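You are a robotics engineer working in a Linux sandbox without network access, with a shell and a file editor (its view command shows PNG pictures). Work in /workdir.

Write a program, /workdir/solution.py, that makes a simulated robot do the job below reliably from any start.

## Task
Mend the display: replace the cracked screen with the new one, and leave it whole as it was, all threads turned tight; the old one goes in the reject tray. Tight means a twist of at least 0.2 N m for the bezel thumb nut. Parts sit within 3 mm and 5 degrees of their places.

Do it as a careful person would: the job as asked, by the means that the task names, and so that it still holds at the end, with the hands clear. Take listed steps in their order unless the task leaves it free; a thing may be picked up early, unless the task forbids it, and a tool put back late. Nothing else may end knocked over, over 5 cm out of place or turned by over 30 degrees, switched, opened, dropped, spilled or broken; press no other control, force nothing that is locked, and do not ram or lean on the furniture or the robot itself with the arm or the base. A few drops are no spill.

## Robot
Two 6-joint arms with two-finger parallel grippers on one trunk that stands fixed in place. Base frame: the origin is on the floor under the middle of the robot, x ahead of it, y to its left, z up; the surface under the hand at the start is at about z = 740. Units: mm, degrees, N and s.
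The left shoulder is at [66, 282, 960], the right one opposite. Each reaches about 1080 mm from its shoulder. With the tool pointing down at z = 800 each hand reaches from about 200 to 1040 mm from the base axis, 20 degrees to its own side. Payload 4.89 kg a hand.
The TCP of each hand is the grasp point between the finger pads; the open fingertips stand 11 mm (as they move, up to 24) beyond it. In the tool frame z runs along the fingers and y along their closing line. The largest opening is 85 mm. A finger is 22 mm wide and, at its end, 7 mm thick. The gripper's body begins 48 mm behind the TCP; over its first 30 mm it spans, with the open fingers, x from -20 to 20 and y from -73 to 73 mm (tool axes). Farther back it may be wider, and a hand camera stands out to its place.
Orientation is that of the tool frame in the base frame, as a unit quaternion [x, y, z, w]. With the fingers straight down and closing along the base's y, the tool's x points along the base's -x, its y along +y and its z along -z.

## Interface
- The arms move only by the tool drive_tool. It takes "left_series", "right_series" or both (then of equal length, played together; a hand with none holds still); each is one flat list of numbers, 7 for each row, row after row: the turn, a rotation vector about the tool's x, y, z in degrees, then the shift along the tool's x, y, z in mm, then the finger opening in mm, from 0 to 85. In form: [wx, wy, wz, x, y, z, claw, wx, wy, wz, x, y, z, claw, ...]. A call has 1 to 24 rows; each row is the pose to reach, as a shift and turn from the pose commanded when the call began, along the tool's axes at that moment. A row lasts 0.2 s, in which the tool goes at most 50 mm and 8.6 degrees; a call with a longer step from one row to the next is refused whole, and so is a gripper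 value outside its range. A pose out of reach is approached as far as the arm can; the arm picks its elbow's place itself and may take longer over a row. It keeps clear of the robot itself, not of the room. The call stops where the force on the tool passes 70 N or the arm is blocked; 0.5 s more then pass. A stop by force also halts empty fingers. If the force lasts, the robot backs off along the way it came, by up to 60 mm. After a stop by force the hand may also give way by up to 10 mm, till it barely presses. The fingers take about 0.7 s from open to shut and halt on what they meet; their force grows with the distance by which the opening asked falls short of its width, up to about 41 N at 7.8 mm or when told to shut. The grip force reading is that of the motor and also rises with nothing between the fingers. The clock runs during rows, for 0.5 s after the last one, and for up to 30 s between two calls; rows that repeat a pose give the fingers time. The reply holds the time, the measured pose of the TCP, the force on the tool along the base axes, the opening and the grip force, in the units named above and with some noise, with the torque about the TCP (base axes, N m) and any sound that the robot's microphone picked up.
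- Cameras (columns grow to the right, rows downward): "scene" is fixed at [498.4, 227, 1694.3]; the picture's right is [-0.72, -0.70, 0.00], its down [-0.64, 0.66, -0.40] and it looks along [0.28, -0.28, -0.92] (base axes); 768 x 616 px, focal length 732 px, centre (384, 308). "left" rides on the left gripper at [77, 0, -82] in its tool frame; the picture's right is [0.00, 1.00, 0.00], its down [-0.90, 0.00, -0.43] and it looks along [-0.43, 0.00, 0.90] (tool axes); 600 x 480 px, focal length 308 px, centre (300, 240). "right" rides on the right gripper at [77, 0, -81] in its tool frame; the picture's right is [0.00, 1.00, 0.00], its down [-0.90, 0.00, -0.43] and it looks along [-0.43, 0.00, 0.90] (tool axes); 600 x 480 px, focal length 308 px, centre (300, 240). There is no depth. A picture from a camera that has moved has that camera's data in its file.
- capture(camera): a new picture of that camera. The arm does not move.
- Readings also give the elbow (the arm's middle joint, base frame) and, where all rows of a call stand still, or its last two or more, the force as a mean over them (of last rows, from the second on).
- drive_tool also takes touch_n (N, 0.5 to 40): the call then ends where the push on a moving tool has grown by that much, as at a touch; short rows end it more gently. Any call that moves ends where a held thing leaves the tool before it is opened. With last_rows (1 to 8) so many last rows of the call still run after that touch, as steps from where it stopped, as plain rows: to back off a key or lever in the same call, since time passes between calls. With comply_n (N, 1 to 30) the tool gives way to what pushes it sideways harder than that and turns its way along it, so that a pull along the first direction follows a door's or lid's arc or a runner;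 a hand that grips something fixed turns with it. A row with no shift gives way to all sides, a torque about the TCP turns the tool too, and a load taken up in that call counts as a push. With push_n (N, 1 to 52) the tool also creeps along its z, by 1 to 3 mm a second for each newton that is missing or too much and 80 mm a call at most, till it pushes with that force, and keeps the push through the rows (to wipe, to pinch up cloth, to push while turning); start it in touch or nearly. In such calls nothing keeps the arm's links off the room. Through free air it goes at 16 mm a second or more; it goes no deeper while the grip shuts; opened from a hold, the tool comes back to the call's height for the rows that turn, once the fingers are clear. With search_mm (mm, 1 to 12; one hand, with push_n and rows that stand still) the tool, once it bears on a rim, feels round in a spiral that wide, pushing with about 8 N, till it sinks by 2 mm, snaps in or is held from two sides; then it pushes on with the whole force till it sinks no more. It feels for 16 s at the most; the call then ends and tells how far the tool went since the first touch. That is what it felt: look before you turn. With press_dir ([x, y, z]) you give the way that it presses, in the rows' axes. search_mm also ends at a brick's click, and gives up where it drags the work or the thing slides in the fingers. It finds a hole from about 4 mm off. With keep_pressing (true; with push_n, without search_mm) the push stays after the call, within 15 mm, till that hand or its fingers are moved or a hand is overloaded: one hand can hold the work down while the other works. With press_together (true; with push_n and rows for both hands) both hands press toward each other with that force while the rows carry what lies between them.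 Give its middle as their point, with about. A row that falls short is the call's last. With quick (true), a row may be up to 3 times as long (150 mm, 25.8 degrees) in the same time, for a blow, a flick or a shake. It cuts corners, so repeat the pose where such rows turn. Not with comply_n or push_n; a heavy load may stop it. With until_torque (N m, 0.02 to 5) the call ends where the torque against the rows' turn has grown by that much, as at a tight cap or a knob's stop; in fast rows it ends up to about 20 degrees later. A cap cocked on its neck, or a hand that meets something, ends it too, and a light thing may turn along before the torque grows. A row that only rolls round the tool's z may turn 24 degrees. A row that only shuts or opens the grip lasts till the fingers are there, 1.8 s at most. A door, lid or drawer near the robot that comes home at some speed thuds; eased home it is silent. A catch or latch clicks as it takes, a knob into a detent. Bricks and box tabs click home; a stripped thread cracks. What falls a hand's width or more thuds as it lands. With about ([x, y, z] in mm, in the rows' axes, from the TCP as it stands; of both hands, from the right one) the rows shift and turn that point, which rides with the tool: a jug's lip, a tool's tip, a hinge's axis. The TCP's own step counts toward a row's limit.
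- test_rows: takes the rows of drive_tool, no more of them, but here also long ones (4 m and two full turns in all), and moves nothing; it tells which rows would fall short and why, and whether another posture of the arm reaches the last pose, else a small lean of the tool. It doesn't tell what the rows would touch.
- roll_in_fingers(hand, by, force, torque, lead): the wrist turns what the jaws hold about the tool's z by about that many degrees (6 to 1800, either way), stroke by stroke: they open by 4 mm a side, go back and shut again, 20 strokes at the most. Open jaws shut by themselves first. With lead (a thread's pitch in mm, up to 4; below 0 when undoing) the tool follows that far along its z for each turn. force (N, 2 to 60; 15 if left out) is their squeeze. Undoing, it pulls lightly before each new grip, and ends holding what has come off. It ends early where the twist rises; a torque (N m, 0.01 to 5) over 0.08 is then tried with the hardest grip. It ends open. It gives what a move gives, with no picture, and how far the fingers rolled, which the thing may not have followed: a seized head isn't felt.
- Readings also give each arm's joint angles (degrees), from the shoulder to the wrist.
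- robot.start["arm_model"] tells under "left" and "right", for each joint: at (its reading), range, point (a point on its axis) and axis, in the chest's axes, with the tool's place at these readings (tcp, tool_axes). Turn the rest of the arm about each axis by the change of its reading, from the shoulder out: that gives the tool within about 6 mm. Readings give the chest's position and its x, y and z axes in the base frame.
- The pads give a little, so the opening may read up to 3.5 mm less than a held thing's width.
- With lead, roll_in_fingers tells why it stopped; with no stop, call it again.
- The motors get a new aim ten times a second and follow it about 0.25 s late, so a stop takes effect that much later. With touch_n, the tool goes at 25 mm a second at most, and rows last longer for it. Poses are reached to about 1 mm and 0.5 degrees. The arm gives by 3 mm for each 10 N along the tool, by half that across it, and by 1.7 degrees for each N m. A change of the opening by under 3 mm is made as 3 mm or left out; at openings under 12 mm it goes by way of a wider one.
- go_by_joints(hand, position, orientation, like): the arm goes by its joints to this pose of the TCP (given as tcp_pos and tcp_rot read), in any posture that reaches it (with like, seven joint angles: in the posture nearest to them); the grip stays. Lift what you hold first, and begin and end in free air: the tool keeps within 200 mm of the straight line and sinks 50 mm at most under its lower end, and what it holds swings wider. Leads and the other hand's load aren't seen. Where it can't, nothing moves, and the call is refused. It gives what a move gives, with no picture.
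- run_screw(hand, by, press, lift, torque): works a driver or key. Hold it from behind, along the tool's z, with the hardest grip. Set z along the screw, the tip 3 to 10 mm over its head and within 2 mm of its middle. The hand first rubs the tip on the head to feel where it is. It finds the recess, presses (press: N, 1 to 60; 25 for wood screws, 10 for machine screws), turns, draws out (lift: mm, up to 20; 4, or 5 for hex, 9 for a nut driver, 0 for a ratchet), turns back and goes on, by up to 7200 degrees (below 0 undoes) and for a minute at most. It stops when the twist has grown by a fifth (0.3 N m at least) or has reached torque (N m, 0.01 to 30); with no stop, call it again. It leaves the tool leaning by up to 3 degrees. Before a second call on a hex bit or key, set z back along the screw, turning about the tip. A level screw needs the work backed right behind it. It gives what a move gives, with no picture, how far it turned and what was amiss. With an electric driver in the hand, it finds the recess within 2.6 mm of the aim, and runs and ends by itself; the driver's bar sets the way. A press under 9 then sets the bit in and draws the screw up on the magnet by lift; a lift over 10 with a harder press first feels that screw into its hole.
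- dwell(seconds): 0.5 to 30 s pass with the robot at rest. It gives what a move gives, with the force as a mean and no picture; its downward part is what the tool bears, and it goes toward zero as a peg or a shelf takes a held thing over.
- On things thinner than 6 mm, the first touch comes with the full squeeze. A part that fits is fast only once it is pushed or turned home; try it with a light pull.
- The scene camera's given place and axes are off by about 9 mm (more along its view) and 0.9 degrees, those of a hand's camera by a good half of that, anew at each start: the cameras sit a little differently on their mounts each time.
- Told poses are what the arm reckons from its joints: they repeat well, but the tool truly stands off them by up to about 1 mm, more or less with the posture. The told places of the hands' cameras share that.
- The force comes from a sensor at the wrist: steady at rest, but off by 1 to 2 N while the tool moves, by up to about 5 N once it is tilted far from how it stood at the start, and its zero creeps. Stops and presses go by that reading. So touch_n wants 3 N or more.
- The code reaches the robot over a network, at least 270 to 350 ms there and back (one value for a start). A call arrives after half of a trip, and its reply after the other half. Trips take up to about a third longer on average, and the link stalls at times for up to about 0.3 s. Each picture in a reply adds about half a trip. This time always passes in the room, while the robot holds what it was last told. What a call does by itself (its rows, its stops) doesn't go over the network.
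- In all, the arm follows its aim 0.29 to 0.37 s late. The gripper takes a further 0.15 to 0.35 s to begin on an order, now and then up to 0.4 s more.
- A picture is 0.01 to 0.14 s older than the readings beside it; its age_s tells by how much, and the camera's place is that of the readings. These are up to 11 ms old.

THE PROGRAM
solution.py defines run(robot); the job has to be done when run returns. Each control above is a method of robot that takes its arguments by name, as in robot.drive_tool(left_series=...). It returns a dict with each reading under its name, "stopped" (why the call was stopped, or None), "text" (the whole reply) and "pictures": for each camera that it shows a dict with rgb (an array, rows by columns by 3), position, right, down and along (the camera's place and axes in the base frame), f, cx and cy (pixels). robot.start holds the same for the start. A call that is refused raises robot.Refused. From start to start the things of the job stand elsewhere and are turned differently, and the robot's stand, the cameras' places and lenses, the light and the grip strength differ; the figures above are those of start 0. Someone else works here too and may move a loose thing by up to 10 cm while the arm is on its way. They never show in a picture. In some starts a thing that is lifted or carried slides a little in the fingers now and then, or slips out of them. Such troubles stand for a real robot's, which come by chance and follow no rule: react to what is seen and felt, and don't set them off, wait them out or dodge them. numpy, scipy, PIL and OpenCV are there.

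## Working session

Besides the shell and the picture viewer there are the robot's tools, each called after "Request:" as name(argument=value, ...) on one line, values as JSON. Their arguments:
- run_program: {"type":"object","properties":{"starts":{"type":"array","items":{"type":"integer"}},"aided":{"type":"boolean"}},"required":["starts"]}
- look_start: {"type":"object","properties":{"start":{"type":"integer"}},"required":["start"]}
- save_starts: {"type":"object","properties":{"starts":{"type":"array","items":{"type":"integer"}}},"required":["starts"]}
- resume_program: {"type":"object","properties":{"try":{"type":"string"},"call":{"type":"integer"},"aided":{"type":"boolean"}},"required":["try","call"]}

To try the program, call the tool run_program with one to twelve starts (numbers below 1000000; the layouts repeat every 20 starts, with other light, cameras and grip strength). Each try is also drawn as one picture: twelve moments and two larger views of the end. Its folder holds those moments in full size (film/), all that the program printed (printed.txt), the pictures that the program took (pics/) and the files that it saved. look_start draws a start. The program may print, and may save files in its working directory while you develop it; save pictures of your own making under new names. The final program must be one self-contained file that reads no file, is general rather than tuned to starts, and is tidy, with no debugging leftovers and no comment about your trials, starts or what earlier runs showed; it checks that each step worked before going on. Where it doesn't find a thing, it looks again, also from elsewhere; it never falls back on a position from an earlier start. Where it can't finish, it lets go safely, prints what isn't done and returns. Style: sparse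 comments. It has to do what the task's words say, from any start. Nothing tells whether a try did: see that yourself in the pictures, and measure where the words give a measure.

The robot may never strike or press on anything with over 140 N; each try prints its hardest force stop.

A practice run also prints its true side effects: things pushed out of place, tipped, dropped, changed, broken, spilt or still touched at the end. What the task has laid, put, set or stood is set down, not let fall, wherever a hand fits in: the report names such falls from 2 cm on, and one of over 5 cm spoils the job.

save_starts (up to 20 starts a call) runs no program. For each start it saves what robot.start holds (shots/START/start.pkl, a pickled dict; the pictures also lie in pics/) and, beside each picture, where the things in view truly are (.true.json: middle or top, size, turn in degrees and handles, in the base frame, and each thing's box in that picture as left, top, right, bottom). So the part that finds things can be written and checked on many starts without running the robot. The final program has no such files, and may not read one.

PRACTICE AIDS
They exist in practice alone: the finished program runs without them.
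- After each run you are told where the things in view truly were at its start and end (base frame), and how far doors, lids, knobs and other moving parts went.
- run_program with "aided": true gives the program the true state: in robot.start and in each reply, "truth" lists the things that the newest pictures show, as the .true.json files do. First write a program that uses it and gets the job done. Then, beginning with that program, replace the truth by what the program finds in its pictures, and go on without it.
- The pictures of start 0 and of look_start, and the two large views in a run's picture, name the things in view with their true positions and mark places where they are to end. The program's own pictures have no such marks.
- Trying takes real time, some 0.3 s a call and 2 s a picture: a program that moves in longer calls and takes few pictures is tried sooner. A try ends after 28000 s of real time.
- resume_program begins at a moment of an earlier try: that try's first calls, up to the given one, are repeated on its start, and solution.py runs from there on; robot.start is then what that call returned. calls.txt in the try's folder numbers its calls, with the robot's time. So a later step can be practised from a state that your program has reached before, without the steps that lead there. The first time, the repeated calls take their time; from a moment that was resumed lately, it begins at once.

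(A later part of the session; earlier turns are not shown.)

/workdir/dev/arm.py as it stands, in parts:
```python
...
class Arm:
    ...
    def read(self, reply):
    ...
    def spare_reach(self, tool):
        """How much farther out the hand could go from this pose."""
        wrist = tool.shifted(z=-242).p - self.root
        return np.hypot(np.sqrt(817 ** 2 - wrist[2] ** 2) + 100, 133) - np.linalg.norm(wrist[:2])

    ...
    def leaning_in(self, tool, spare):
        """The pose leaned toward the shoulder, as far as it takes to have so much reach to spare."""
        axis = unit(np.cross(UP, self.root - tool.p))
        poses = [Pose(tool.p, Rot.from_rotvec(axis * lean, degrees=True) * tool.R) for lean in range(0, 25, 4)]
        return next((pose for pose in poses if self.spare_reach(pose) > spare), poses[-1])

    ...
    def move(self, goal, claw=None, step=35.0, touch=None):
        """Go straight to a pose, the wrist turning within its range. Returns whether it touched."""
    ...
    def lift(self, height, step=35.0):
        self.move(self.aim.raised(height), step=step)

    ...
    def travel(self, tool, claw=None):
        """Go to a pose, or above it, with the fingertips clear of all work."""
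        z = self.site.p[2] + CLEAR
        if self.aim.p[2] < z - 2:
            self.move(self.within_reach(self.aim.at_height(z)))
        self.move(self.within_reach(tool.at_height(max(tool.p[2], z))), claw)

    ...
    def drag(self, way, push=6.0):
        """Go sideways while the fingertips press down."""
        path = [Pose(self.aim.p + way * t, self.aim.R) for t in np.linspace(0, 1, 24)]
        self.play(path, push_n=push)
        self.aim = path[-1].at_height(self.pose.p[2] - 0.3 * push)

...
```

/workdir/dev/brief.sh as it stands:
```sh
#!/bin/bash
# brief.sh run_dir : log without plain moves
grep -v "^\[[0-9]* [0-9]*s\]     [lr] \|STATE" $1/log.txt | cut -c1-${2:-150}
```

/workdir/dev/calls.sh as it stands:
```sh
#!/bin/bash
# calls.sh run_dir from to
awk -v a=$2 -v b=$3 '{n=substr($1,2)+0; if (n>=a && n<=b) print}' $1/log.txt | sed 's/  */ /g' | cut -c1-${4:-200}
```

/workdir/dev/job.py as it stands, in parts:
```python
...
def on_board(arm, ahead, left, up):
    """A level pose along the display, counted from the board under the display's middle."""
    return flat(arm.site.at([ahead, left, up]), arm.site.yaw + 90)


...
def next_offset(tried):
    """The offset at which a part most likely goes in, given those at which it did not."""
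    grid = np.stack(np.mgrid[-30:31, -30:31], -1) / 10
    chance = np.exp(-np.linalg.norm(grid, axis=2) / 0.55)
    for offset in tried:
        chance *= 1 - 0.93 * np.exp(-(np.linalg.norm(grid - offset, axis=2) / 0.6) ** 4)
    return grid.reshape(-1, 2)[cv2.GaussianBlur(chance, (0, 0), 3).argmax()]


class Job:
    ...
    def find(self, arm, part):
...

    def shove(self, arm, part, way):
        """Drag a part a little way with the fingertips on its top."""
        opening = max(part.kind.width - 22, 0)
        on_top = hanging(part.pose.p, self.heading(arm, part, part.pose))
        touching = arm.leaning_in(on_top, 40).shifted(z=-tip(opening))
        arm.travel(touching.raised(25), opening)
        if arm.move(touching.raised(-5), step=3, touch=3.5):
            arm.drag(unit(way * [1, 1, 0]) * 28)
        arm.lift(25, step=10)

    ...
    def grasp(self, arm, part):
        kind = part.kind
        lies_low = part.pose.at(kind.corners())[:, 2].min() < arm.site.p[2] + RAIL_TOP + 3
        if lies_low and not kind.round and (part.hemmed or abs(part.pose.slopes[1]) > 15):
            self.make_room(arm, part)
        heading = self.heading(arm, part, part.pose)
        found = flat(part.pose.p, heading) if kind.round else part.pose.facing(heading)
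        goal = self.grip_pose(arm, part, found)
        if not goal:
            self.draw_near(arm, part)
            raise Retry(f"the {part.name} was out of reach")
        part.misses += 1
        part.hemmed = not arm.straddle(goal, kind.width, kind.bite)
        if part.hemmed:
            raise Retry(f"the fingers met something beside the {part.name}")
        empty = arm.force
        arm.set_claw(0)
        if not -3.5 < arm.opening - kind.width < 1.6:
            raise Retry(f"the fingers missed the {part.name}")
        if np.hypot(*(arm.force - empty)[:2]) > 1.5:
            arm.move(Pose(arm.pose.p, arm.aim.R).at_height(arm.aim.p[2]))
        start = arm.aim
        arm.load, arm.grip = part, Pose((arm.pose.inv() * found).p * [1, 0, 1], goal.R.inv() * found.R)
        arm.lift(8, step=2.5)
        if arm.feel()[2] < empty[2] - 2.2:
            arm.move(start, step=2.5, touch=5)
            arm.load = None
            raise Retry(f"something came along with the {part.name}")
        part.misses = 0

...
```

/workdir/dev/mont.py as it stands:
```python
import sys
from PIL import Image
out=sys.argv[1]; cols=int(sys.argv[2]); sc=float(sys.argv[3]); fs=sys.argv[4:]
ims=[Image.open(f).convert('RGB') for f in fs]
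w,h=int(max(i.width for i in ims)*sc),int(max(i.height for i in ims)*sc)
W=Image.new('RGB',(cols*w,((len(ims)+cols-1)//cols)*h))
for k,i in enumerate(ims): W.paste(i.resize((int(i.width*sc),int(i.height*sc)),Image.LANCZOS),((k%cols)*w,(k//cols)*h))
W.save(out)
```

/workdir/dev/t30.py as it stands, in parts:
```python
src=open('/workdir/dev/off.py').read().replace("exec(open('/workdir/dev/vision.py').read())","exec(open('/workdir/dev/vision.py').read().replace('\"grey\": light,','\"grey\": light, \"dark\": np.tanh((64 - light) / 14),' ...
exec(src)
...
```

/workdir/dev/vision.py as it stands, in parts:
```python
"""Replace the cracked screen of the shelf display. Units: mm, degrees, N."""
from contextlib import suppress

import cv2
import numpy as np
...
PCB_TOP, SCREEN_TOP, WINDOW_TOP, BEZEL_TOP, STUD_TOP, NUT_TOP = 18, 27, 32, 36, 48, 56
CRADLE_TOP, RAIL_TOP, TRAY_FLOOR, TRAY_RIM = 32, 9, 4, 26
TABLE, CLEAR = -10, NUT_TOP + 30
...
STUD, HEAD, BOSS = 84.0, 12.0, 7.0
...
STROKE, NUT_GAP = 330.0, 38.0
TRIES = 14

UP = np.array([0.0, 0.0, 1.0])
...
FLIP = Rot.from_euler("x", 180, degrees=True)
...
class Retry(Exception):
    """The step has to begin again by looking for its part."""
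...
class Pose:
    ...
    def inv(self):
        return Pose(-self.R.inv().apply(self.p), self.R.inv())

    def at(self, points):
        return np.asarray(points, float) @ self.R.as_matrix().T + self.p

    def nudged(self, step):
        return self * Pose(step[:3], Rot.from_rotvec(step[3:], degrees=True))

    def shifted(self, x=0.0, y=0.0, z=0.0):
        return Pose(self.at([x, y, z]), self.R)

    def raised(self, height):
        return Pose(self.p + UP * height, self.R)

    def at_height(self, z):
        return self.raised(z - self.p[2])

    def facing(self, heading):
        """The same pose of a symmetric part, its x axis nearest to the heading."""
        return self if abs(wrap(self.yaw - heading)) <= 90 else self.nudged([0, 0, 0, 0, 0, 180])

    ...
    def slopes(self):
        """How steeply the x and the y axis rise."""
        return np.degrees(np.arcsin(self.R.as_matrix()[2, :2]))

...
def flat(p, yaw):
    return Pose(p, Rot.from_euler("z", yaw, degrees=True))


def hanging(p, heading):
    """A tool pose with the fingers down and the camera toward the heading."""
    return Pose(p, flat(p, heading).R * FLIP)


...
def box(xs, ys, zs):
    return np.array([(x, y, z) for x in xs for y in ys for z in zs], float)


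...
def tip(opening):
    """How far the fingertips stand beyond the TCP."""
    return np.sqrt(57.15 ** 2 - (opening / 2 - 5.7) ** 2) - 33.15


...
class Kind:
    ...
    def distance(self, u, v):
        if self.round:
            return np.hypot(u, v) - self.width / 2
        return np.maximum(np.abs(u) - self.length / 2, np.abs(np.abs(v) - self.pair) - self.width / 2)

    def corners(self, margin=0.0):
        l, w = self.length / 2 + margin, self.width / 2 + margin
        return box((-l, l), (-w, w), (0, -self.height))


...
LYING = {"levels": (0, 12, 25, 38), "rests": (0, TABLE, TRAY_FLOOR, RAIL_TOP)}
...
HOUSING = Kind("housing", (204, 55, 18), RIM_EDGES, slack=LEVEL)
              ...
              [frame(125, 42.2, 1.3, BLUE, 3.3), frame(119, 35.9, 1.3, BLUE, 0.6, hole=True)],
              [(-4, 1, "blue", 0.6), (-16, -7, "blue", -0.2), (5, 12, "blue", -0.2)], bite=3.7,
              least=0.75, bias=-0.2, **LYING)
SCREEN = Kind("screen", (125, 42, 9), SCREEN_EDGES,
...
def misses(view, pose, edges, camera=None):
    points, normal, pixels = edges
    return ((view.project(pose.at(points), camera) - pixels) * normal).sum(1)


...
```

```bash
cd /workdir/runs/023_start30/pics; python ../../../dev/mont.py /tmp/m.png 3 0.8 359_left.png 364_left.png 366_left.png 369_left.png 376_left.png 382_left.png 390_left.png 399_left.png 401_left.png; awk '$1>=300 && $1<=345{printf "%s@%s%s ", $1,$2,substr($4,1,1)}' ../calls.txt; awk '$4=="capture"{printf "%s ", $1}' ../calls.txt
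```

```text
300@622.1c 301@626.9d 302@627.2c 303@628.9d 304@631.6d 305@633.4d 306@635.3d 307@637.5d 308@639.6d 309@641.2d 310@642.7d 311@643.0c 312@647.2d 313@647.5c 314@651.6d 315@653.4d 316@655.3d 317@657.5d 318@657.8c 319@660.1d 320@660.4c 321@666.6d 322@666.9c 323@669.3d 324@673.6d 325@679.4d 326@681.3d 327@682.8d 328@685.0d 329@685.3c 330@687.6d 331@690.8d 332@692.4d 333@694.1d 334@696.2d 335@696.5c 336@699.1d 337@704.2d 338@710.0d 339@711.9d 340@713.5d 341@715.7d 342@716.0c 343@718.1d 344@721.3d 345@723.0d 2 5 7 9 11 13 15 23 26 28 30 32 34 36 46 82 84 92 128 131 138 140 149 152 154 161 163 174 176 178 186 188 207 209 218 220 222 223 224 226 233 235 237 239 252 261 263 270 272 281 283 285 289 297 300 302 311 313 318 320 322 329 335 342 351 353 360 362 371 373 375 379 384 389 397 399 401 410 412 415 422 424 426 435 437 490 492 501 503 
```

View /tmp/m.png

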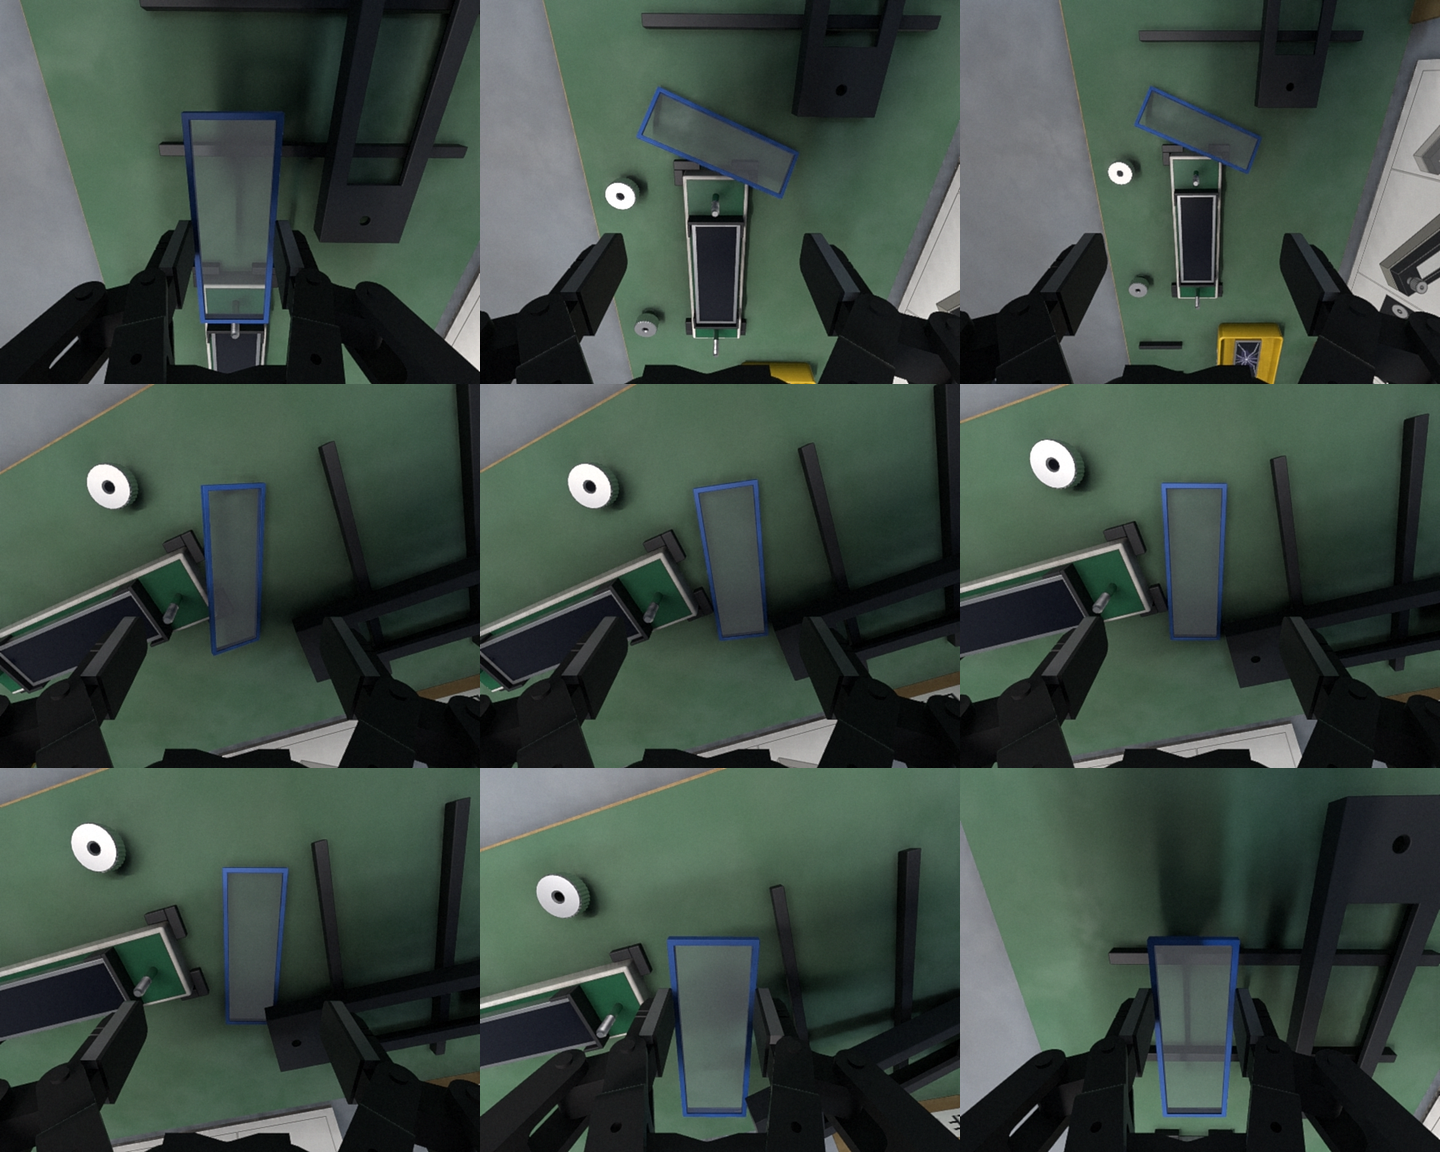

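```bash
cd /workdir; n=$(dev/brief.sh runs/022_start14 | grep -n "STEP right reject" | head -1 | cut -d: -f1); dev/brief.sh runs/022_start14 190 | sed -n "$n,\$p" | grep -v "grip \[" | head -120
```

```text
[196 442s] STEP right reject
[200 452s]   spot tray #2 [942.5 -236.0 775.2] yaw 90.06 tilt 0.00 sup 1.00  TRUE [943.0, -235.0, 763.0] yaw -90.0 tilt 0 z [750.0, 776.0] 
[202 455s]   spot screen #1 [863.6 24.8 775.4] yaw 90.47 tilt 0.41 sup 0.97  TRUE [863.0, 25.0, 772.0] yaw -90.0 tilt 0 z [768.0, 777.0] 
[202 455s]   level screen [863.5 24.7 776.2] yaw 90.48 tilt 0.00 sup 0.97
[211 471s]   level screen [862.8 24.6 813.9] yaw 270.38 tilt 0.00 sup 0.94
[211 471s]   spot screen held [862.8 24.6 813.9] yaw 270.38 tilt 0.00 sup 0.94  TRUE [863.0, 25.0, 810.0] yaw -90.0 tilt 0 z [806.0, 815.0]
[212 478s] DROP cracked screen [  -0. -107.   65.]
[213 479s]   LOST [ 863.2 -108.9  829.7] 46.0 None
[213 479s] RETRY the cracked screen slipped out of the fingers
[217 485s]   spot tray #1 [942.8 -236.6 775.2] yaw 90.01 tilt 0.00 sup 1.00  TRUE [943.0, -235.0, 763.0] yaw -90.0 tilt 0 z [750.0, 776.0] 
[219 488s]   spot screen #10 [875.4 -109.7 783.0] yaw 268.05 tilt 25.17 sup 0.98  TRUE [876.0, -107.0, 781.0] yaw -92.0 tilt 26 z [750.0, 812.0] 
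[219 488s]   level screen NOT LEVEL
[222 500s] RETRY the fingers met something beside the cracked screen
[225 504s]   spot tray #1 [942.8 -235.9 775.2] yaw 89.86 tilt 0.00 sup 0.98  TRUE [943.0, -235.0, 763.0] yaw -90.0 tilt 0 z [750.0, 776.0] 
[227 507s]   spot screen #1 [875.4 -109.5 783.7] yaw 268.09 tilt 25.01 sup 0.98  TRUE [876.0, -107.0, 781.0] yaw -92.0 tilt 26 z [750.0, 812.0] 
[227 507s]   level screen NOT LEVEL
[227 507s] DRAG cracked screen [875.4 -109.5 783.7] yaw 268.09 tilt 25.01 sup 0.98
[234 524s]   spot screen #2 [890.7 -107.0 769.5] yaw 263.71 tilt 10.27 sup 0.98  TRUE [891.0, -106.0, 766.0] yaw -96.0 tilt 11 z [750.0, 783.0] 
[234 524s]   level screen NOT LEVEL
[237 531s] RETRY the fingers met something beside the cracked screen
[240 535s]   spot tray #1 [949.2 -236.4 775.2] yaw 86.35 tilt 0.00 sup 0.99  TRUE [950.0, -235.0, 763.0] yaw -94.0 tilt 0 z [750.0, 776.0] 
[242 538s]   spot screen #1 [890.5 -106.7 769.0] yaw 263.71 tilt 10.88 sup 0.98  TRUE [891.0, -106.0, 766.0] yaw -96.0 tilt 11 z [750.0, 783.0] 
[242 538s]   level screen NOT LEVEL
[242 538s] DRAG cracked screen [890.5 -106.7 769.0] yaw 263.71 tilt 10.88 sup 0.98
[249 556s]   spot screen #2 [908.9 -108.7 762.4] yaw 257.18 tilt 11.43 sup 0.94  TRUE [908.0, -108.0, 759.0] yaw -103.0 tilt 12 z [750.0, 768.0] 
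[249 556s]   level screen NOT LEVEL
[251 562s] RETRY the fingers met something beside the cracked screen
[254 566s]   spot tray #1 [956.7 -237.5 775.2] yaw 81.98 tilt 0.00 sup 1.00  TRUE [957.0, -236.0, 763.0] yaw -98.0 tilt 0 z [750.0, 776.0] 
[256 569s]   spot screen #1 [909.0 -108.4 762.2] yaw 257.19 tilt 11.40 sup 0.95  TRUE [908.0, -108.0, 759.0] yaw -103.0 tilt 12 z [750.0, 768.0] 
[256 569s]   level screen NOT LEVEL
[256 569s] DRAG cracked screen [909.0 -108.4 762.2] yaw 257.19 tilt 11.40 sup 0.95
[263 588s]   spot screen #2 [932.4 -112.3 757.2] yaw 255.09 tilt 0.30 sup 0.98  TRUE [932.0, -112.0, 754.0] yaw -105.0 tilt 0 z [750.0, 759.0] 
[263 588s]   level screen [932.2 -112.4 758.2] yaw 255.13 tilt 0.00 sup 0.80
[268 604s] RETRY the fingers missed the cracked screen
[273 612s]   spot tray #1 [968.0 -240.8 775.2] yaw 75.41 tilt 0.00 sup 1.00  TRUE [968.0, -239.0, 763.0] yaw -105.0 tilt 0 z [750.0, 776.0] 
[275 615s]   spot screen #1 [931.3 -111.3 756.8] yaw 255.23 tilt 0.35 sup 0.96  TRUE [931.0, -111.0, 754.0] yaw -105.0 tilt 0 z [750.0, 759.0] 
[275 615s]   level screen NOT LEVEL
[277 620s] RETRY the fingers met something beside the cracked screen
[280 624s]   spot tray #1 [967.9 -240.8 775.2] yaw 75.39 tilt 0.00 sup 1.00  TRUE [969.0, -239.0, 763.0] yaw -105.0 tilt 0 z [750.0, 776.0] 
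[282 627s]   spot screen #1 [931.1 -111.2 757.2] yaw 255.28 tilt 0.18 sup 0.98  TRUE [931.0, -111.0, 754.0] yaw -105.0 tilt 0 z [750.0, 759.0] 
[282 627s]   level screen [931.0 -111.4 758.2] yaw 255.32 tilt 0.00 sup 0.95
[282 627s] DRAG cracked screen [931.0 -111.4 758.2] yaw 255.32 tilt 0.00 sup 0.95
[289 646s]   spot screen #2 [958.0 -118.6 757.4] yaw 251.33 tilt 0.76 sup 0.96  TRUE [958.0, -118.0, 754.0] yaw -109.0 tilt 0 z [750.0, 759.0] 
[289 646s]   level screen [957.8 -118.7 758.2] yaw 251.42 tilt 0.00 sup 0.83
[291 652s] RETRY the fingers met something beside the cracked screen
[294 656s]   spot tray #2 [983.4 -247.9 775.2] yaw 67.88 tilt 0.00 sup 1.00  TRUE [984.0, -247.0, 763.0] yaw -112.0 tilt 0 z [750.0, 776.0] 
[296 659s]   spot screen #1 [958.2 -118.5 757.6] yaw 251.37 tilt 0.35 sup 0.98  TRUE [958.0, -118.0, 754.0] yaw -109.0 tilt 0 z [750.0, 759.0] 
[296 659s]   level screen [958.0 -118.6 758.2] yaw 251.46 tilt 0.00 sup 0.98
[296 659s] DRAG cracked screen [958.0 -118.6 758.2] yaw 251.46 tilt 0.00 sup 0.98
[303 678s]   spot screen #2 [962.0 -119.3 757.1] yaw 247.87 tilt 0.34 sup 0.96  TRUE [962.0, -119.0, 754.0] yaw -112.0 tilt 0 z [750.0, 759.0] 
[303 678s]   level screen [961.7 -119.5 758.2] yaw 247.94 tilt 0.00 sup 0.81
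[305 684s] RETRY the fingers met something beside the cracked screen
[308 688s]   spot tray #1 [984.0 -247.9 775.2] yaw 68.39 tilt 0.00 sup 1.00  TRUE [984.0, -247.0, 763.0] yaw -112.0 tilt 0 z [750.0, 776.0] 
[310 691s]   spot screen #1 [962.0 -119.2 757.2] yaw 247.86 tilt 0.62 sup 0.98  TRUE [962.0, -119.0, 754.0] yaw -112.0 tilt 0 z [750.0, 759.0] 
[310 691s]   level screen [961.6 -119.5 758.2] yaw 247.87 tilt 0.00 sup 0.96
[310 691s] DRAG cracked screen [961.6 -119.5 758.2] yaw 247.87 tilt 0.00 sup 0.96
[317 710s]   spot screen #2 [945.5 -111.8 757.5] yaw 248.86 tilt 0.47 sup 0.98  TRUE [945.0, -111.0, 754.0] yaw -111.0 tilt 0 z [750.0, 759.0] 
[317 710s]   level screen [945.3 -112.0 758.2] yaw 248.88 tilt 0.00 sup 0.98
[320 717s] RETRY the fingers met something beside the cracked screen
[323 721s]   spot tray #1 [983.9 -247.7 775.2] yaw 68.27 tilt 0.00 sup 1.00  TRUE [984.0, -247.0, 763.0] yaw -112.0 tilt 0 z [750.0, 776.0] 
[325 724s]   spot screen #1 [945.4 -112.1 758.1] yaw 248.82 tilt 0.59 sup 0.98  TRUE [945.0, -111.0, 754.0] yaw -111.0 tilt 0 z [750.0, 759.0] 
[325 724s]   level screen [945.4 -112.0 758.2] yaw 248.88 tilt 0.00 sup 0.97
[325 724s] DRAG cracked screen [945.4 -112.0 758.2] yaw 248.88 tilt 0.00 sup 0.97
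[332 743s]   spot screen #2 [963.1 -117.1 757.5] yaw 248.00 tilt 0.78 sup 0.96  TRUE [963.0, -117.0, 754.0] yaw -112.0 tilt 0 z [750.0, 759.0] 
[332 743s]   level screen [962.9 -117.2 758.2] yaw 248.08 tilt 0.00 sup 0.96
[334 749s] RETRY the fingers met something beside the cracked screen
[337 753s]   spot tray #1 [983.8 -247.4 775.2] yaw 68.28 tilt 0.00 sup 1.00  TRUE [984.0, -247.0, 763.0] yaw -112.0 tilt 0 z [750.0, 776.0] 
[339 756s]   spot screen #1 [963.1 -116.8 757.2] yaw 248.04 tilt 0.41 sup 0.98  TRUE [963.0, -117.0, 754.0] yaw -112.0 tilt 0 z [750.0, 759.0] 
[339 756s]   level screen [962.8 -117.0 758.2] yaw 248.10 tilt 0.00 sup 0.87
[339 756s] DRAG cracked screen [962.8 -117.0 758.2] yaw 248.10 tilt 0.00 sup 0.87
[346 774s]   spot screen #1 [963.0 -116.9 757.1] yaw 247.46 tilt 0.44 sup 0.98  TRUE [963.0, -117.0, 754.0] yaw -112.0 tilt 0 z [750.0, 759.0] 
[346 774s]   level screen NOT LEVEL
[352 787s] RETRY the fingers met something beside the cracked screen
[355 791s]   spot tray #1 [983.1 -246.1 775.2] yaw 68.63 tilt 0.00 sup 1.00  TRUE [983.0, -246.0, 763.0] yaw -111.0 tilt 0 z [750.0, 776.0] 
[357 794s]   spot screen #2 [961.6 -115.6 757.5] yaw 247.20 tilt 0.36 sup 0.98  TRUE [961.0, -115.0, 754.0] yaw -113.0 tilt 0 z [750.0, 759.0] 
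[357 794s]   level screen [961.4 -115.8 758.2] yaw 247.26 tilt 0.00 sup 0.98
[357 794s] DRAG cracked screen [961.4 -115.8 758.2] yaw 247.26 tilt 0.00 sup 0.98
[364 815s]   spot screen #2 [945.7 -107.6 757.6] yaw 248.62 tilt 0.60 sup 0.98  TRUE [945.0, -107.0, 754.0] yaw -111.0 tilt 0 z [750.0, 759.0] 
[364 815s]   level screen NOT LEVEL
[366 821s] RETRY the fingers met something beside the cracked screen
[369 825s]   spot tray #1 [983.3 -246.3 775.2] yaw 68.56 tilt 0.00 sup 1.00  TRUE [983.0, -246.0, 763.0] yaw -112.0 tilt 0 z [750.0, 776.0] 
[371 828s]   spot screen #1 [945.8 -107.4 757.3] yaw 248.63 tilt 0.69 sup 0.98  TRUE [945.0, -107.0, 754.0] yaw -111.0 tilt 0 z [750.0, 759.0] 
[371 828s]   level screen NOT LEVEL
[371 828s] DRAG cracked screen [945.8 -107.4 757.3] yaw 248.63 tilt 0.69 sup 0.98
[378 846s]   spot screen #2 [964.4 -113.9 757.5] yaw 247.76 tilt 0.40 sup 0.97  TRUE [964.0, -113.0, 754.0] yaw -112.0 tilt 0 z [750.0, 759.0] 
[378 846s]   level screen [964.2 -114.0 758.2] yaw 247.85 tilt 0.00 sup 0.97
[380 852s] RETRY the fingers met something beside the cracked screen
[383 856s]   spot tray #1 [983.8 -246.8 775.2] yaw 68.12 tilt 0.00 sup 1.00  TRUE [984.0, -246.0, 763.0] yaw -112.0 tilt 0 z [750.0, 776.0] 
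[385 859s]   spot screen #1 [964.4 -113.6 757.2] yaw 247.76 tilt 0.43 sup 0.97  TRUE [964.0, -113.0, 754.0] yaw -112.0 tilt 0 z [750.0, 759.0] 
[385 859s]   level screen [964.1 -113.8 758.2] yaw 247.84 tilt 0.00 sup 0.93
[385 859s] DRAG cracked screen [964.1 -113.8 758.2] yaw 247.84 tilt 0.00 sup 0.93
[392 878s]   spot screen #1 [964.8 -113.5 757.5] yaw 247.16 tilt 0.27 sup 0.98  TRUE [964.0, -113.0, 754.0] yaw -113.0 tilt 0 z [750.0, 759.0] 
[392 878s]   level screen [964.6 -113.6 758.2] yaw 247.22 tilt 0.00 sup 0.89
[394 883s] RETRY the fingers met something beside the cracked screen
```

```bash
cd /workdir; ls runs/022_start14/fit_0{219,234,249,263,275,303,332,378}_*; python dev/mont.py /tmp/m.png 4 0.7 runs/022_start14/fit_0{219,234,249,263,275,303,332,378}_*; dev/calls.sh runs/022_start14 264 277 230; dev/calls.sh runs/022_start14 290 291 230;  dev/calls.sh runs/022_start14 304 305 230; dev/calls.sh runs/022_start14 318 320 230
```

```text
runs/022_start14/fit_0219_037.jpg
runs/022_start14/fit_0234_040.jpg
runs/022_start14/fit_0249_043.jpg
runs/022_start14/fit_0263_046.jpg
runs/022_start14/fit_0275_048.jpg
runs/022_start14/fit_0303_054.jpg
runs/022_start14/fit_0332_060.jpg
runs/022_start14/fit_0378_069.jpg
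[264 591s] r 4 claw 56 tcp [ 922.1 -152.4 834.7] err [ 0.67 0.61 -0.48] h 255.3 tilt 0.1 F [-0.08 0.28 0.25] M [-0.08 -0.01 0. ] open 56.3 
[265 594s] r 10 {'touch_n': 5} claw 56 tcp [ 921.8 -152.6 787.8] err [ 0.37 0.41 -0.3 ] h 255.3 tilt 0.2 F [-0.2 -0.2 0.3] M [ 0.03 -0.03 0.01] open 56.3 
[266 596s] r 5 {'touch_n': 5} claw 56 tcp [ 921.8 -152.7 773.5] err [ 0.37 0.31 -0.6 ] h 255.3 tilt 0.1 F [-0.1 0.1 0.6] M [-0.02 -0.01 0.02] open 56.3 
[267 598s] r 3 claw 48 tcp [ 922. -152.5 774.5] err [0.57 0.51 0.4 ] h 255.3 tilt 0.0 F [-0.23 0.05 2.19] M [-0.1 -0.09 0.01] open 48.4 
[268 604s] r 1 claw 0 tcp [ 922.1 -152.6 775.1] err [0.67 0.41 1. ] h 255.2 tilt 0.3 F [-0.48 0.22 4.41] M [-0.07 -0.02 -0.01] open 44.9 
[268 604s] RETRY the fingers missed the cracked screen
[269 606s] r 1 claw 56.9 tcp [ 922.1 -152.6 775.2] err [0.67 0.41 1.1 ] h 255.3 tilt 0.3 F [0.06 0.6 0.47] M [-0.08 0.03 0. ] open 56.8 
[270 608s] r 5 claw 56.9 tcp [ 921.9 -152.6 798.5] err [ 0.47 0.41 -0.6 ] h 255.3 tilt 0.3 F [ 0.02 -0.05 0.13] M [-0.01 0. -0.01] open 56.8 
[271 610s] r 4 claw 56.9 tcp [ 922.2 -152.3 835.1] err [ 0.68 0.63 -0.08] h 255.3 tilt 0.2 F [-0.53 0.29 0.28] M [-0.05 -0.01 -0.02] open 56.8 
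[272 612s] r 5 claw 85 tcp [ 939.8 -240.9 885.2] err [0.32 0.12 0.01] h 262.2 tilt 0.1 F [-0.37 0.16 0.48] M [-0.03 -0.01 0. ] open 85.1 
[273 612s] spot tray #1 [968.0 -240.8 775.2] yaw 75.41 tilt 0.00 sup 1.00 TRUE [968.0, -239.0, 763.0] yaw -105.0 tilt 0 z [750.0, 776.0] 
[274 615s] r 6 claw 85 tcp [ 914.8 -118.3 834.7] err [ 0.12 0.3 -0.48] h 255.2 tilt 0.2 F [-0.13 0.42 0.47] M [ 0.03 -0.02 -0.01] open 85.1 
[275 615s] spot screen #1 [931.3 -111.3 756.8] yaw 255.23 tilt 0.35 sup 0.96 TRUE [931.0, -111.0, 754.0] yaw -105.0 tilt 0 z [750.0, 759.0] 
[275 615s] level screen NOT LEVEL
[276 617s] r 3 claw 56 tcp [ 921.6 -137. 835.4] err [0.16 0.28 0.22] h 255.2 tilt 0.2 F [0.13 0.26 0.25] M [-0.05 0.05 -0.02] open 56.3 
[277 620s] r 10 {'touch_n': 5} claw 56 tcp [ 924. -136.3 795. ] err [-0.06 0.11 -0. ] h 255.3 tilt 0.3 F [ 0.1 -0.2 0.8] M [ 0. 0.03 -0.01] open 56.3 stopped in row 10 (right hand): the force on the tool changed by as much as was 
[277 620s] RETRY the fingers met something beside the cracked screen
[290 649s] r 4 claw 56 tcp [ 945.3 -148.9 834.7] err [ 0.22 -0.49 -0.48] h 251.1 tilt 7.8 F [0.06 0.76 0.25] M [-0.15 -0.03 -0.01] open 56.1 
[291 652s] r 10 {'touch_n': 5} claw 56 tcp [ 948.2 -147.1 794.2] err [0.37 0.48 0.04] h 251.2 tilt 7.8 F [-0.7 0. 1.3] M [-0.03 -0.05 0.01] open 56.1 stopped in row 10 (right hand): the force on the tool changed by as much as was 
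[291 652s] RETRY the fingers met something beside the cracked screen
[304 681s] r 4 claw 56 tcp [ 947.6 -148.4 836.2] err [0.73 0.27 1.02] h 247.6 tilt 8.1 F [0.21 0.55 0.6 ] M [-0.1 -0.04 -0.01] open 56.1 
[305 684s] r 10 {'touch_n': 5} claw 56 tcp [ 950.4 -147.7 794.4] err [0.49 0.04 0.04] h 247.7 tilt 8.2 F [-0.9 -0.1 2.2] M [-0.04 0. 0.01] open 55.7 stopped in row 10 (right hand): the force on the tool changed by as much as was a
[305 684s] RETRY the fingers met something beside the cracked screen
[318 713s] r 3 claw 56 tcp [ 925.3 -146.1 834.2] err [ 1.26 0.5 -0.98] h 248.8 tilt 0.3 F [0.24 0.34 0.57] M [-0.11 0.07 0. ] open 56.3 
[319 716s] r 10 {'touch_n': 5} claw 56 tcp [ 933.8 -143.3 788.9] err [0.72 0.44 0.8 ] h 248.7 tilt 0.4 F [-2.1 -0.4 3.6] M [-0.08 -0.09 -0.05] open 56.3 
[320 717s] r 5 {'touch_n': 5} claw 56 tcp [ 934.7 -143.3 788.7] err [1.62 0.44 0.6 ] h 248.7 tilt 0.5 F [-1.8 -0.3 3.4] M [-0.04 -0.06 -0.05] open 56.3 stopped in row 4 (right hand): the force on the tool changed by as much as was
[320 717s] RETRY the fingers met something beside the cracked screen
```

View /tmp/m.png

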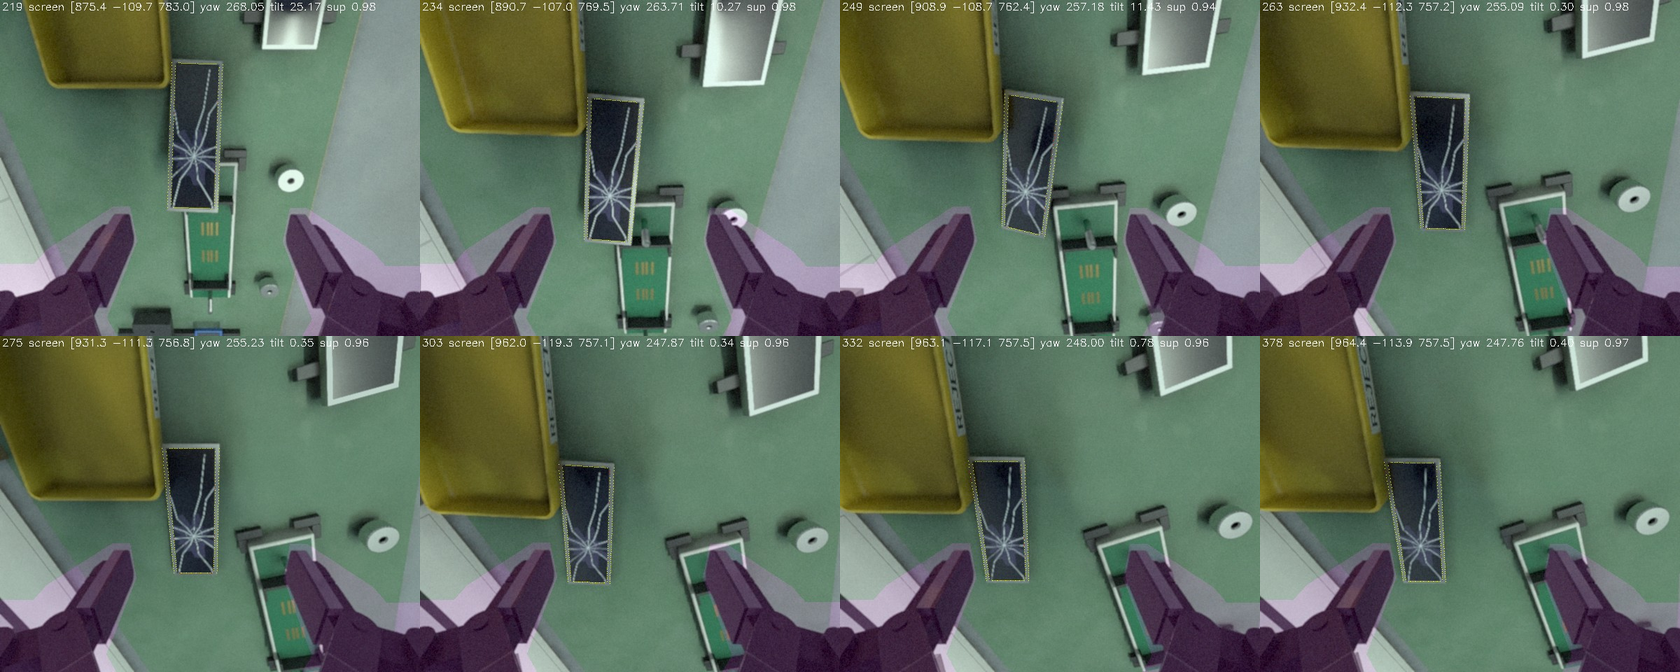

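```bash
cd /workdir; cat dev/x_drop.py; cat /tmp/mix.py; grep -c DRAG runs/0*/log.txt | grep -v ":0" | tr '\n' ' '; cat dev/sum.sh
```

```text
import random as _rnd
_D = dict(left=None, count={}, rng=None)
_DROPS = dict(max=2, p=0.8, nut=False, flat=True, mix=0.55)
def _arm_drop(s, arm, target):
    if _D['rng'] is None:
        _D['rng'] = _rnd.Random(int(abs(arm.fix.sum()) * 1e6))
        if _DROPS.get('mix') and arm.site.p[0] < 800 and _D['rng'].random() < _DROPS['mix']: _DROPS.update(nut=True, flat=False, p=1, max=2)
        log('MODE', _DROPS)
    part = arm.load; key = (_S.get('step'), part.name); n = _D['count'].get(key, 0); _D['left'] = None
    if n < _DROPS['max'] and _DROPS['nut' if part.kind.round else 'flat'] and _D['rng'].random() < _DROPS['p']:
        held = arm.aim * arm.grip; total = apart(held, target)
        if total > 20:
            near = min(total, 55 if part.kind.round else 130 + part.kind.length / 2); d = _D['rng'].uniform(2, near)
            _D['left'] = total - d if apart(target, arm.site) < apart(held, arm.site) and not part.kind.round or part.kind.round and s.on_stud(arm, target) else d
            _D['key'] = key
_wrap(Job, 'carry', None, _arm_drop)
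_play = Arm.play
def _dropping(a, poses, turns=None, **k):
    if _D['left'] is not None and a.load and k.get('touch_n') == 6:
        last = a.aim
        for i, p in enumerate(poses):
            step = apart(p, last)
            if step >= _D['left']:
                p = Pose(last.p + (p.p - last.p) * _D['left'] / step, p.R)
                _play(a, poses[:i] + [p], **k); _D['left'] = None
                _D['count'][_D['key']] = _D['count'].get(_D['key'], 0) + 1
                log('DROP', a.load.name, a.site.inv().at((a.pose * a.grip).p).round())
                a.claw = a.load.kind.width + 4; _play(a, [a.aim]); a.claw = 0; a.lose()
            _D['left'] -= step; last = p
    return _play(a, poses, turns, **k)
Arm.play = _dropping
_DROPS.update(max=1, p=0.85, mix=0.5)
runs/013_start5/log.txt:2 runs/013_start8/log.txt:1 runs/015_start1/log.txt:1 runs/015_start2/log.txt:1 runs/015_start3/log.txt:1 runs/015_start4/log.txt:2 runs/015_start6/log.txt:4 runs/015_start9/log.txt:3 runs/017_start3/log.txt:7 runs/018_start14/log.txt:1 runs/019_start14/log.txt:1 runs/020_start14/log.txt:1 runs/021_start7/log.txt:4 runs/022_start12/log.txt:2 runs/022_start14/log.txt:11 runs/022_start4/log.txt:1 runs/022_start6/log.txt:1 #!/bin/bash
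# sum.sh run_dirs... : one-line-per-step summary
for d in "$@"; do echo "== $d"; grep -E "RETRY|LOST|STEP|lowered|gap |Traceback|Error|TEXT|DROP|DRAG|TURN" $d/log.txt | sed -E 's/  */ /g; s/lowered: above by/v/; s/^\[([0-9]+) [0-9]+s\] (RETRY|LOST|DROP|DRAG|TURN)/<\1> \2/; s/^\[[0-9]+ [0-9]+s\] //; s/STEP (l|r)(eft|ight) /| \1./; s/gap (left|right)/g/; s/\.survey//; s/remove_nut/off/; s/ (empty )?housing//; s/tighten [0-9.]+/t/' | cut -c1-100 | tr '\n' ' '; echo; done
```

```bash
cd /workdir; cat > dev/t48.py <<'E'
import numpy as np, cv2
def make(decay,disc,rad,blur):
    grid = np.stack(np.mgrid[-30:31, -30:31], -1) / 10
    base=np.exp(-np.linalg.norm(grid, axis=2) / decay)
    def nxt(tried):
        c=base.copy()
        for o in tried: c*=1-disc*np.exp(-(np.linalg.norm(grid-o,axis=2)/rad)**4)
        return grid.reshape(-1,2)[cv2.GaussianBlur(c,(0,0),blur).argmax()]
    return nxt
def sim(nxt,half,sig,mu,n=500):
    rng=np.random.default_rng(0); N=[]
    for _ in range(n):
        c=rng.normal(mu,sig,2); tried=[]; k=13
        for i in range(12):
            p=nxt(tried)+rng.normal(0,0.33,2)
            if (np.abs(p+rng.normal(0,0.2,2)-c)<half).all(): k=i+1; break
            tried.append(p)
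        N.append(k)
    N=np.array(N); return f'{N.mean():.1f}/{(N>12).mean()*100:4.1f}%'
for par in ((0.55,0.93,0.6,3),(0.55,0.8,0.5,3),(0.55,0.7,0.5,3),(0.4,0.8,0.5,3),(0.55,0.9,0.4,3)):
    f=make(*par)
    print(par,[sim(f,np.array(h),s,np.array(m)) for h,s,m in (((.45,.55),.25,(0,.2)),((.45,.55),.25,(0,0)),((.3,.5),.4,(0,0)),((.55,.6),.8,(0,0)))],flush=True)
E
python dev/t48.py
```

```text
(0.55, 0.93, 0.6, 3) ['2.6/ 3.4%', '2.3/ 3.0%', '5.1/18.4%', '5.4/16.4%']
(0.55, 0.8, 0.5, 3) ['2.2/ 0.6%', '2.0/ 0.4%', '4.6/10.4%', '5.3/17.2%']
(0.55, 0.7, 0.5, 3) ['2.2/ 0.8%', '2.1/ 0.2%', '4.3/10.4%', '5.7/19.2%']
(0.4, 0.8, 0.5, 3) ['2.1/ 0.2%', '2.0/ 0.2%', '4.3/ 9.2%', '5.7/18.0%']
(0.55, 0.9, 0.4, 3) ['2.2/ 0.2%', '2.1/ 0.6%', '4.4/ 9.8%', '6.0/19.8%']
```

```bash
cd /workdir; python - <<'E'
import re
v=open('dev/vision.py').read()
v=v.replace("""              [(-4, 1, "blue", 0.6), (-16, -7, "blue", -0.2), (5, 12, "blue", -0.2)], bite=3.7,
              least=0.75, bias=-0.2, **LYING)""","""              [(-4, 1, "blue", 0.6), (-16, -7, "blue", -0.2), (5, 12, "blue", -0.2)], bite=3.7, least=0.75, **LYING)""")
open('dev/vision.py','w').write(v)
j=open('dev/job.py').read()
j=j.replace("chance *= 1 - 0.93 * np.exp(-(np.linalg.norm(grid - offset, axis=2) / 0.6) ** 4)","chance *= 1 - 0.8 * np.exp(-(np.linalg.norm(grid - offset, axis=2) / 0.5) ** 4)")
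a=j.index("    def shove(self, arm, part, way):"); b=j.index("        part.misses += 1\n        part.hemmed = not")
j=j[:a]+'''    def room(self, arm, part, points):
        """How far each point keeps from those other things that stand higher than it; below zero within them."""
        others = [self.tray, self.rails, self.bezel, self.window, self.old, self.new, *self.nuts.values()]
        things = [(other.kind, other.pose) for other in others if other is not part]
        things.append((HOUSING, on_board(arm, 0, 0, PCB_TOP)))
        return np.min([np.where(points[:, 2] < pose.p[2], kind.distance(*pose.inv().at(points).T[:2]), np.inf)
                       for kind, pose in things], 0)

    def way_out(self, arm, part):
        """Where to drag a part: downhill, away from other things and into reach. Repeated drags vary the way."""
        pose, kind = part.pose, part.kind
        footprint = flat(pose.at_height(arm.site.p[2]).p, pose.yaw).at(
            box(np.linspace(-0.5, 0.5, 9) * kind.length, np.linspace(-0.5, 0.5, 3) * kind.width, [0]))

        def cost(way):
            crowding = np.mean(np.maximum(25 - self.room(arm, part, footprint + way), 0) ** 2) / 25
            stretch = max(20 - arm.spare_reach(hanging(pose.p + way + UP * 20, 0)), 0)
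            return crowding + 0.4 * stretch - way @ pose.R.apply(UP)

        ways = sorted((flat(np.zeros(3), yaw).at([DRAG, 0, 0]) for yaw in range(0, 360, 30)), key=cost)
        return ways[(0, 0, 1, 2, 0, 3, 4)[part.drags % 7]]

    def make_room(self, arm, part):
        """Drag a part a little way with the fingertips on its top, and find it again."""
        way, opening = self.way_out(arm, part), max(part.kind.width - 22, 0)
        part.drags += 1
        part.hemmed = False
        on_top = hanging(part.pose.p, self.heading(arm, part, part.pose))
        touching = arm.leaning_in(on_top, 40).shifted(z=-tip(opening))
        arm.travel(touching.raised(25), opening)
        if arm.move(touching.raised(-5), step=3, touch=3.5):
            arm.drag(way)
        arm.lift(25, step=10)
        self.find(arm, part)

    def grip_pose(self, arm, part, found):
        """Where to take a part: within reach both here and at the display, with room for the fingers, and
        elsewhere along it after misses."""
        kind, pitch = part.kind, found.slopes[0]
        wanted = (0, 0, 26, -26, 42, -42)[part.misses % 6] * (1 if pitch >= 0 else -1)
        bite = kind.bite - 5 * (kind.round and part.misses > 1)
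        fingertips = box((-11, 0, 11), np.array([-1, 1]) * (kind.width / 2 + 14), [-bite])
        choices = []
        for lean, place in product((0, 8, -8, 16, -16, 24, -24), [0] if kind.round else range(-42, 43, 2)):
            goal = found.nudged([place, 0, 0, 0, lean, 0]) * Pose([0, 0, tip(kind.width) - bite + 0.15 * abs(lean)], FLIP)
            seated = hanging(arm.site.at([0, (STUD if kind.round else place) * arm.side, CLEAR]), 0)
            if arm.spare_reach(goal) > 8 and arm.spare_reach(seated) > 12:
                hemmed = self.room(arm, part, found.shifted(place).at(fingertips)).min() < 2
                choices.append((150 * hemmed + 6 * abs(lean) + abs(place - wanted), goal))
        return min(choices, key=lambda choice: choice[0])[1] if choices else None

    def grasp(self, arm, part):
        kind = part.kind
        lies_low = part.pose.at(kind.corners())[:, 2].min() < arm.site.p[2] + RAIL_TOP + 3
        if lies_low and not kind.round and (part.hemmed or abs(part.pose.slopes[1]) > 15):
            self.make_room(arm, part)
        heading = self.heading(arm, part, part.pose)
        found = flat(part.pose.p, heading) if kind.round else part.pose.facing(heading)
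        goal = self.grip_pose(arm, part, found)
        if not goal:
            self.make_room(arm, part)
            raise Retry(f"the {part.name} was out of reach")
'''+j[b:]
open('dev/job.py','w').write(j)
v=open('dev/vision.py').read()
v=v.replace("from contextlib import suppress\n","from contextlib import suppress\nfrom itertools import product\n").replace("TRIES = 14\n","DRAG, TRIES = 28.0, 14\n")
open('dev/vision.py','w').write(v)
E
grep -h -B3 "DRAG" runs/0{13,15,17,18,19,20,21,22}_*/log.txt | grep DRAG | sed 's/  */ /g' | cut -c1-110
```

```text
[235 524s] DRAG cracked screen [754.7 35.7 765.0] yaw 269.72 tilt 32.53 sup 0.61
[252 559s] DRAG cracked screen [818.7 29.6 758.3] yaw 274.94 tilt 0.00 sup 0.99
[273 570s] DRAG cracked screen [611.7 -43.4 762.0] yaw 292.59 tilt 11.71 sup 1.00
[298 621s] DRAG new screen [778.6 -224.0 772.6] yaw 284.51 tilt 32.24 sup 0.76
[282 614s] DRAG cracked screen [668.6 -112.0 758.9] yaw 270.45 tilt 0.00 sup 0.99
[137 281s] DRAG right nut [665.8 -23.7 760.0] yaw 352.23 tilt 0.00 sup 0.50
[170 397s] DRAG bezel [726.1 101.6 788.6] yaw 92.29 tilt 19.99 sup 0.88
[303 683s] DRAG new screen [706.8 -139.9 763.7] yaw 272.15 tilt 12.68 sup 0.99
[217 494s] DRAG cracked screen [819.4 40.1 763.5] yaw 266.07 tilt 4.38 sup 0.96
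[311 685s] DRAG new screen [761.4 -105.5 758.9] yaw 270.48 tilt 0.00 sup 1.00
[323 711s] DRAG new screen [758.5 -105.9 758.9] yaw 271.01 tilt 0.00 sup 1.00
[335 737s] DRAG new screen [757.7 -105.5 758.9] yaw 272.05 tilt 0.00 sup 1.00
[276 627s] DRAG cracked screen [888.3 24.6 758.4] yaw 254.79 tilt 0.00 sup 0.98
[294 665s] DRAG cracked screen [888.9 23.8 758.4] yaw 254.82 tilt 0.00 sup 0.96
[312 702s] DRAG cracked screen [890.2 22.5 758.4] yaw 254.95 tilt 0.00 sup 0.96
[206 520s] DRAG left nut [666.3 159.5 769.3] yaw 359.99 tilt 0.00 sup 0.97
[233 593s] DRAG left nut [666.8 161.0 769.3] yaw 360.00 tilt 0.00 sup 0.96
[254 655s] DRAG left nut [666.4 161.1 769.3] yaw 360.00 tilt 0.00 sup 0.86
[275 721s] DRAG left nut [666.2 160.2 769.3] yaw 360.00 tilt 0.00 sup 1.00
[296 783s] DRAG left nut [667.9 166.2 769.3] yaw 359.99 tilt 0.00 sup 0.91
[317 842s] DRAG left nut [668.0 167.3 769.3] yaw 359.99 tilt 0.00 sup 0.91
[377 1016s] DRAG left nut [633.3 161.7 769.3] yaw 359.99 tilt 0.00 sup 0.94
[279 605s] DRAG cracked screen [923.1 -33.6 758.6] yaw 274.16 tilt 1.10 sup 0.97
[283 613s] DRAG cracked screen [923.2 -33.4 758.3] yaw 274.38 tilt 0.00 sup 0.81
[279 602s] DRAG cracked screen [923.1 -33.4 758.3] yaw 274.35 tilt 0.00 sup 0.93
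[207 449s] DRAG window [798.3 137.8 773.0] yaw 94.75 tilt 51.72 sup 0.76
[220 482s] DRAG window [807.3 137.5 764.3] yaw 91.58 tilt 25.90 sup 0.96
[247 532s] DRAG window [815.4 136.9 758.8] yaw 89.72 tilt 10.70 sup 1.00
[260 559s] DRAG window [826.5 136.5 754.8] yaw 89.03 tilt 0.00 sup 1.00
[247 530s] DRAG cracked screen [662.8 -99.6 758.7] yaw 268.74 tilt 0.00 sup 0.99
[317 672s] DRAG new screen [605.9 -30.4 761.5] yaw 279.63 tilt 10.69 sup 0.96
[227 507s] DRAG cracked screen [875.4 -109.5 783.7] yaw 268.09 tilt 25.01 sup 0.98
[242 538s] DRAG cracked screen [890.5 -106.7 769.0] yaw 263.71 tilt 10.88 sup 0.98
[256 569s] DRAG cracked screen [909.0 -108.4 762.2] yaw 257.19 tilt 11.40 sup 0.95
[282 627s] DRAG cracked screen [931.0 -111.4 758.2] yaw 255.32 tilt 0.00 sup 0.95
[296 659s] DRAG cracked screen [958.0 -118.6 758.2] yaw 251.46 tilt 0.00 sup 0.98
[310 691s] DRAG cracked screen [961.6 -119.5 758.2] yaw 247.87 tilt 0.00 sup 0.96
[325 724s] DRAG cracked screen [945.4 -112.0 758.2] yaw 248.88 tilt 0.00 sup 0.97
[339 756s] DRAG cracked screen [962.8 -117.0 758.2] yaw 248.10 tilt 0.00 sup 0.87
[357 794s] DRAG cracked screen [961.4 -115.8 758.2] yaw 247.26 tilt 0.00 sup 0.98
[371 828s] DRAG cracked screen [945.8 -107.4 757.3] yaw 248.63 tilt 0.69 sup 0.98
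[385 859s] DRAG cracked screen [964.1 -113.8 758.2] yaw 247.84 tilt 0.00 sup 0.93
[237 552s] DRAG cracked screen [713.3 -138.8 766.4] yaw 270.14 tilt 8.31 sup 1.00
[274 597s] DRAG new screen [718.5 -48.2 762.4] yaw 298.10 tilt 12.25 sup 0.97
```

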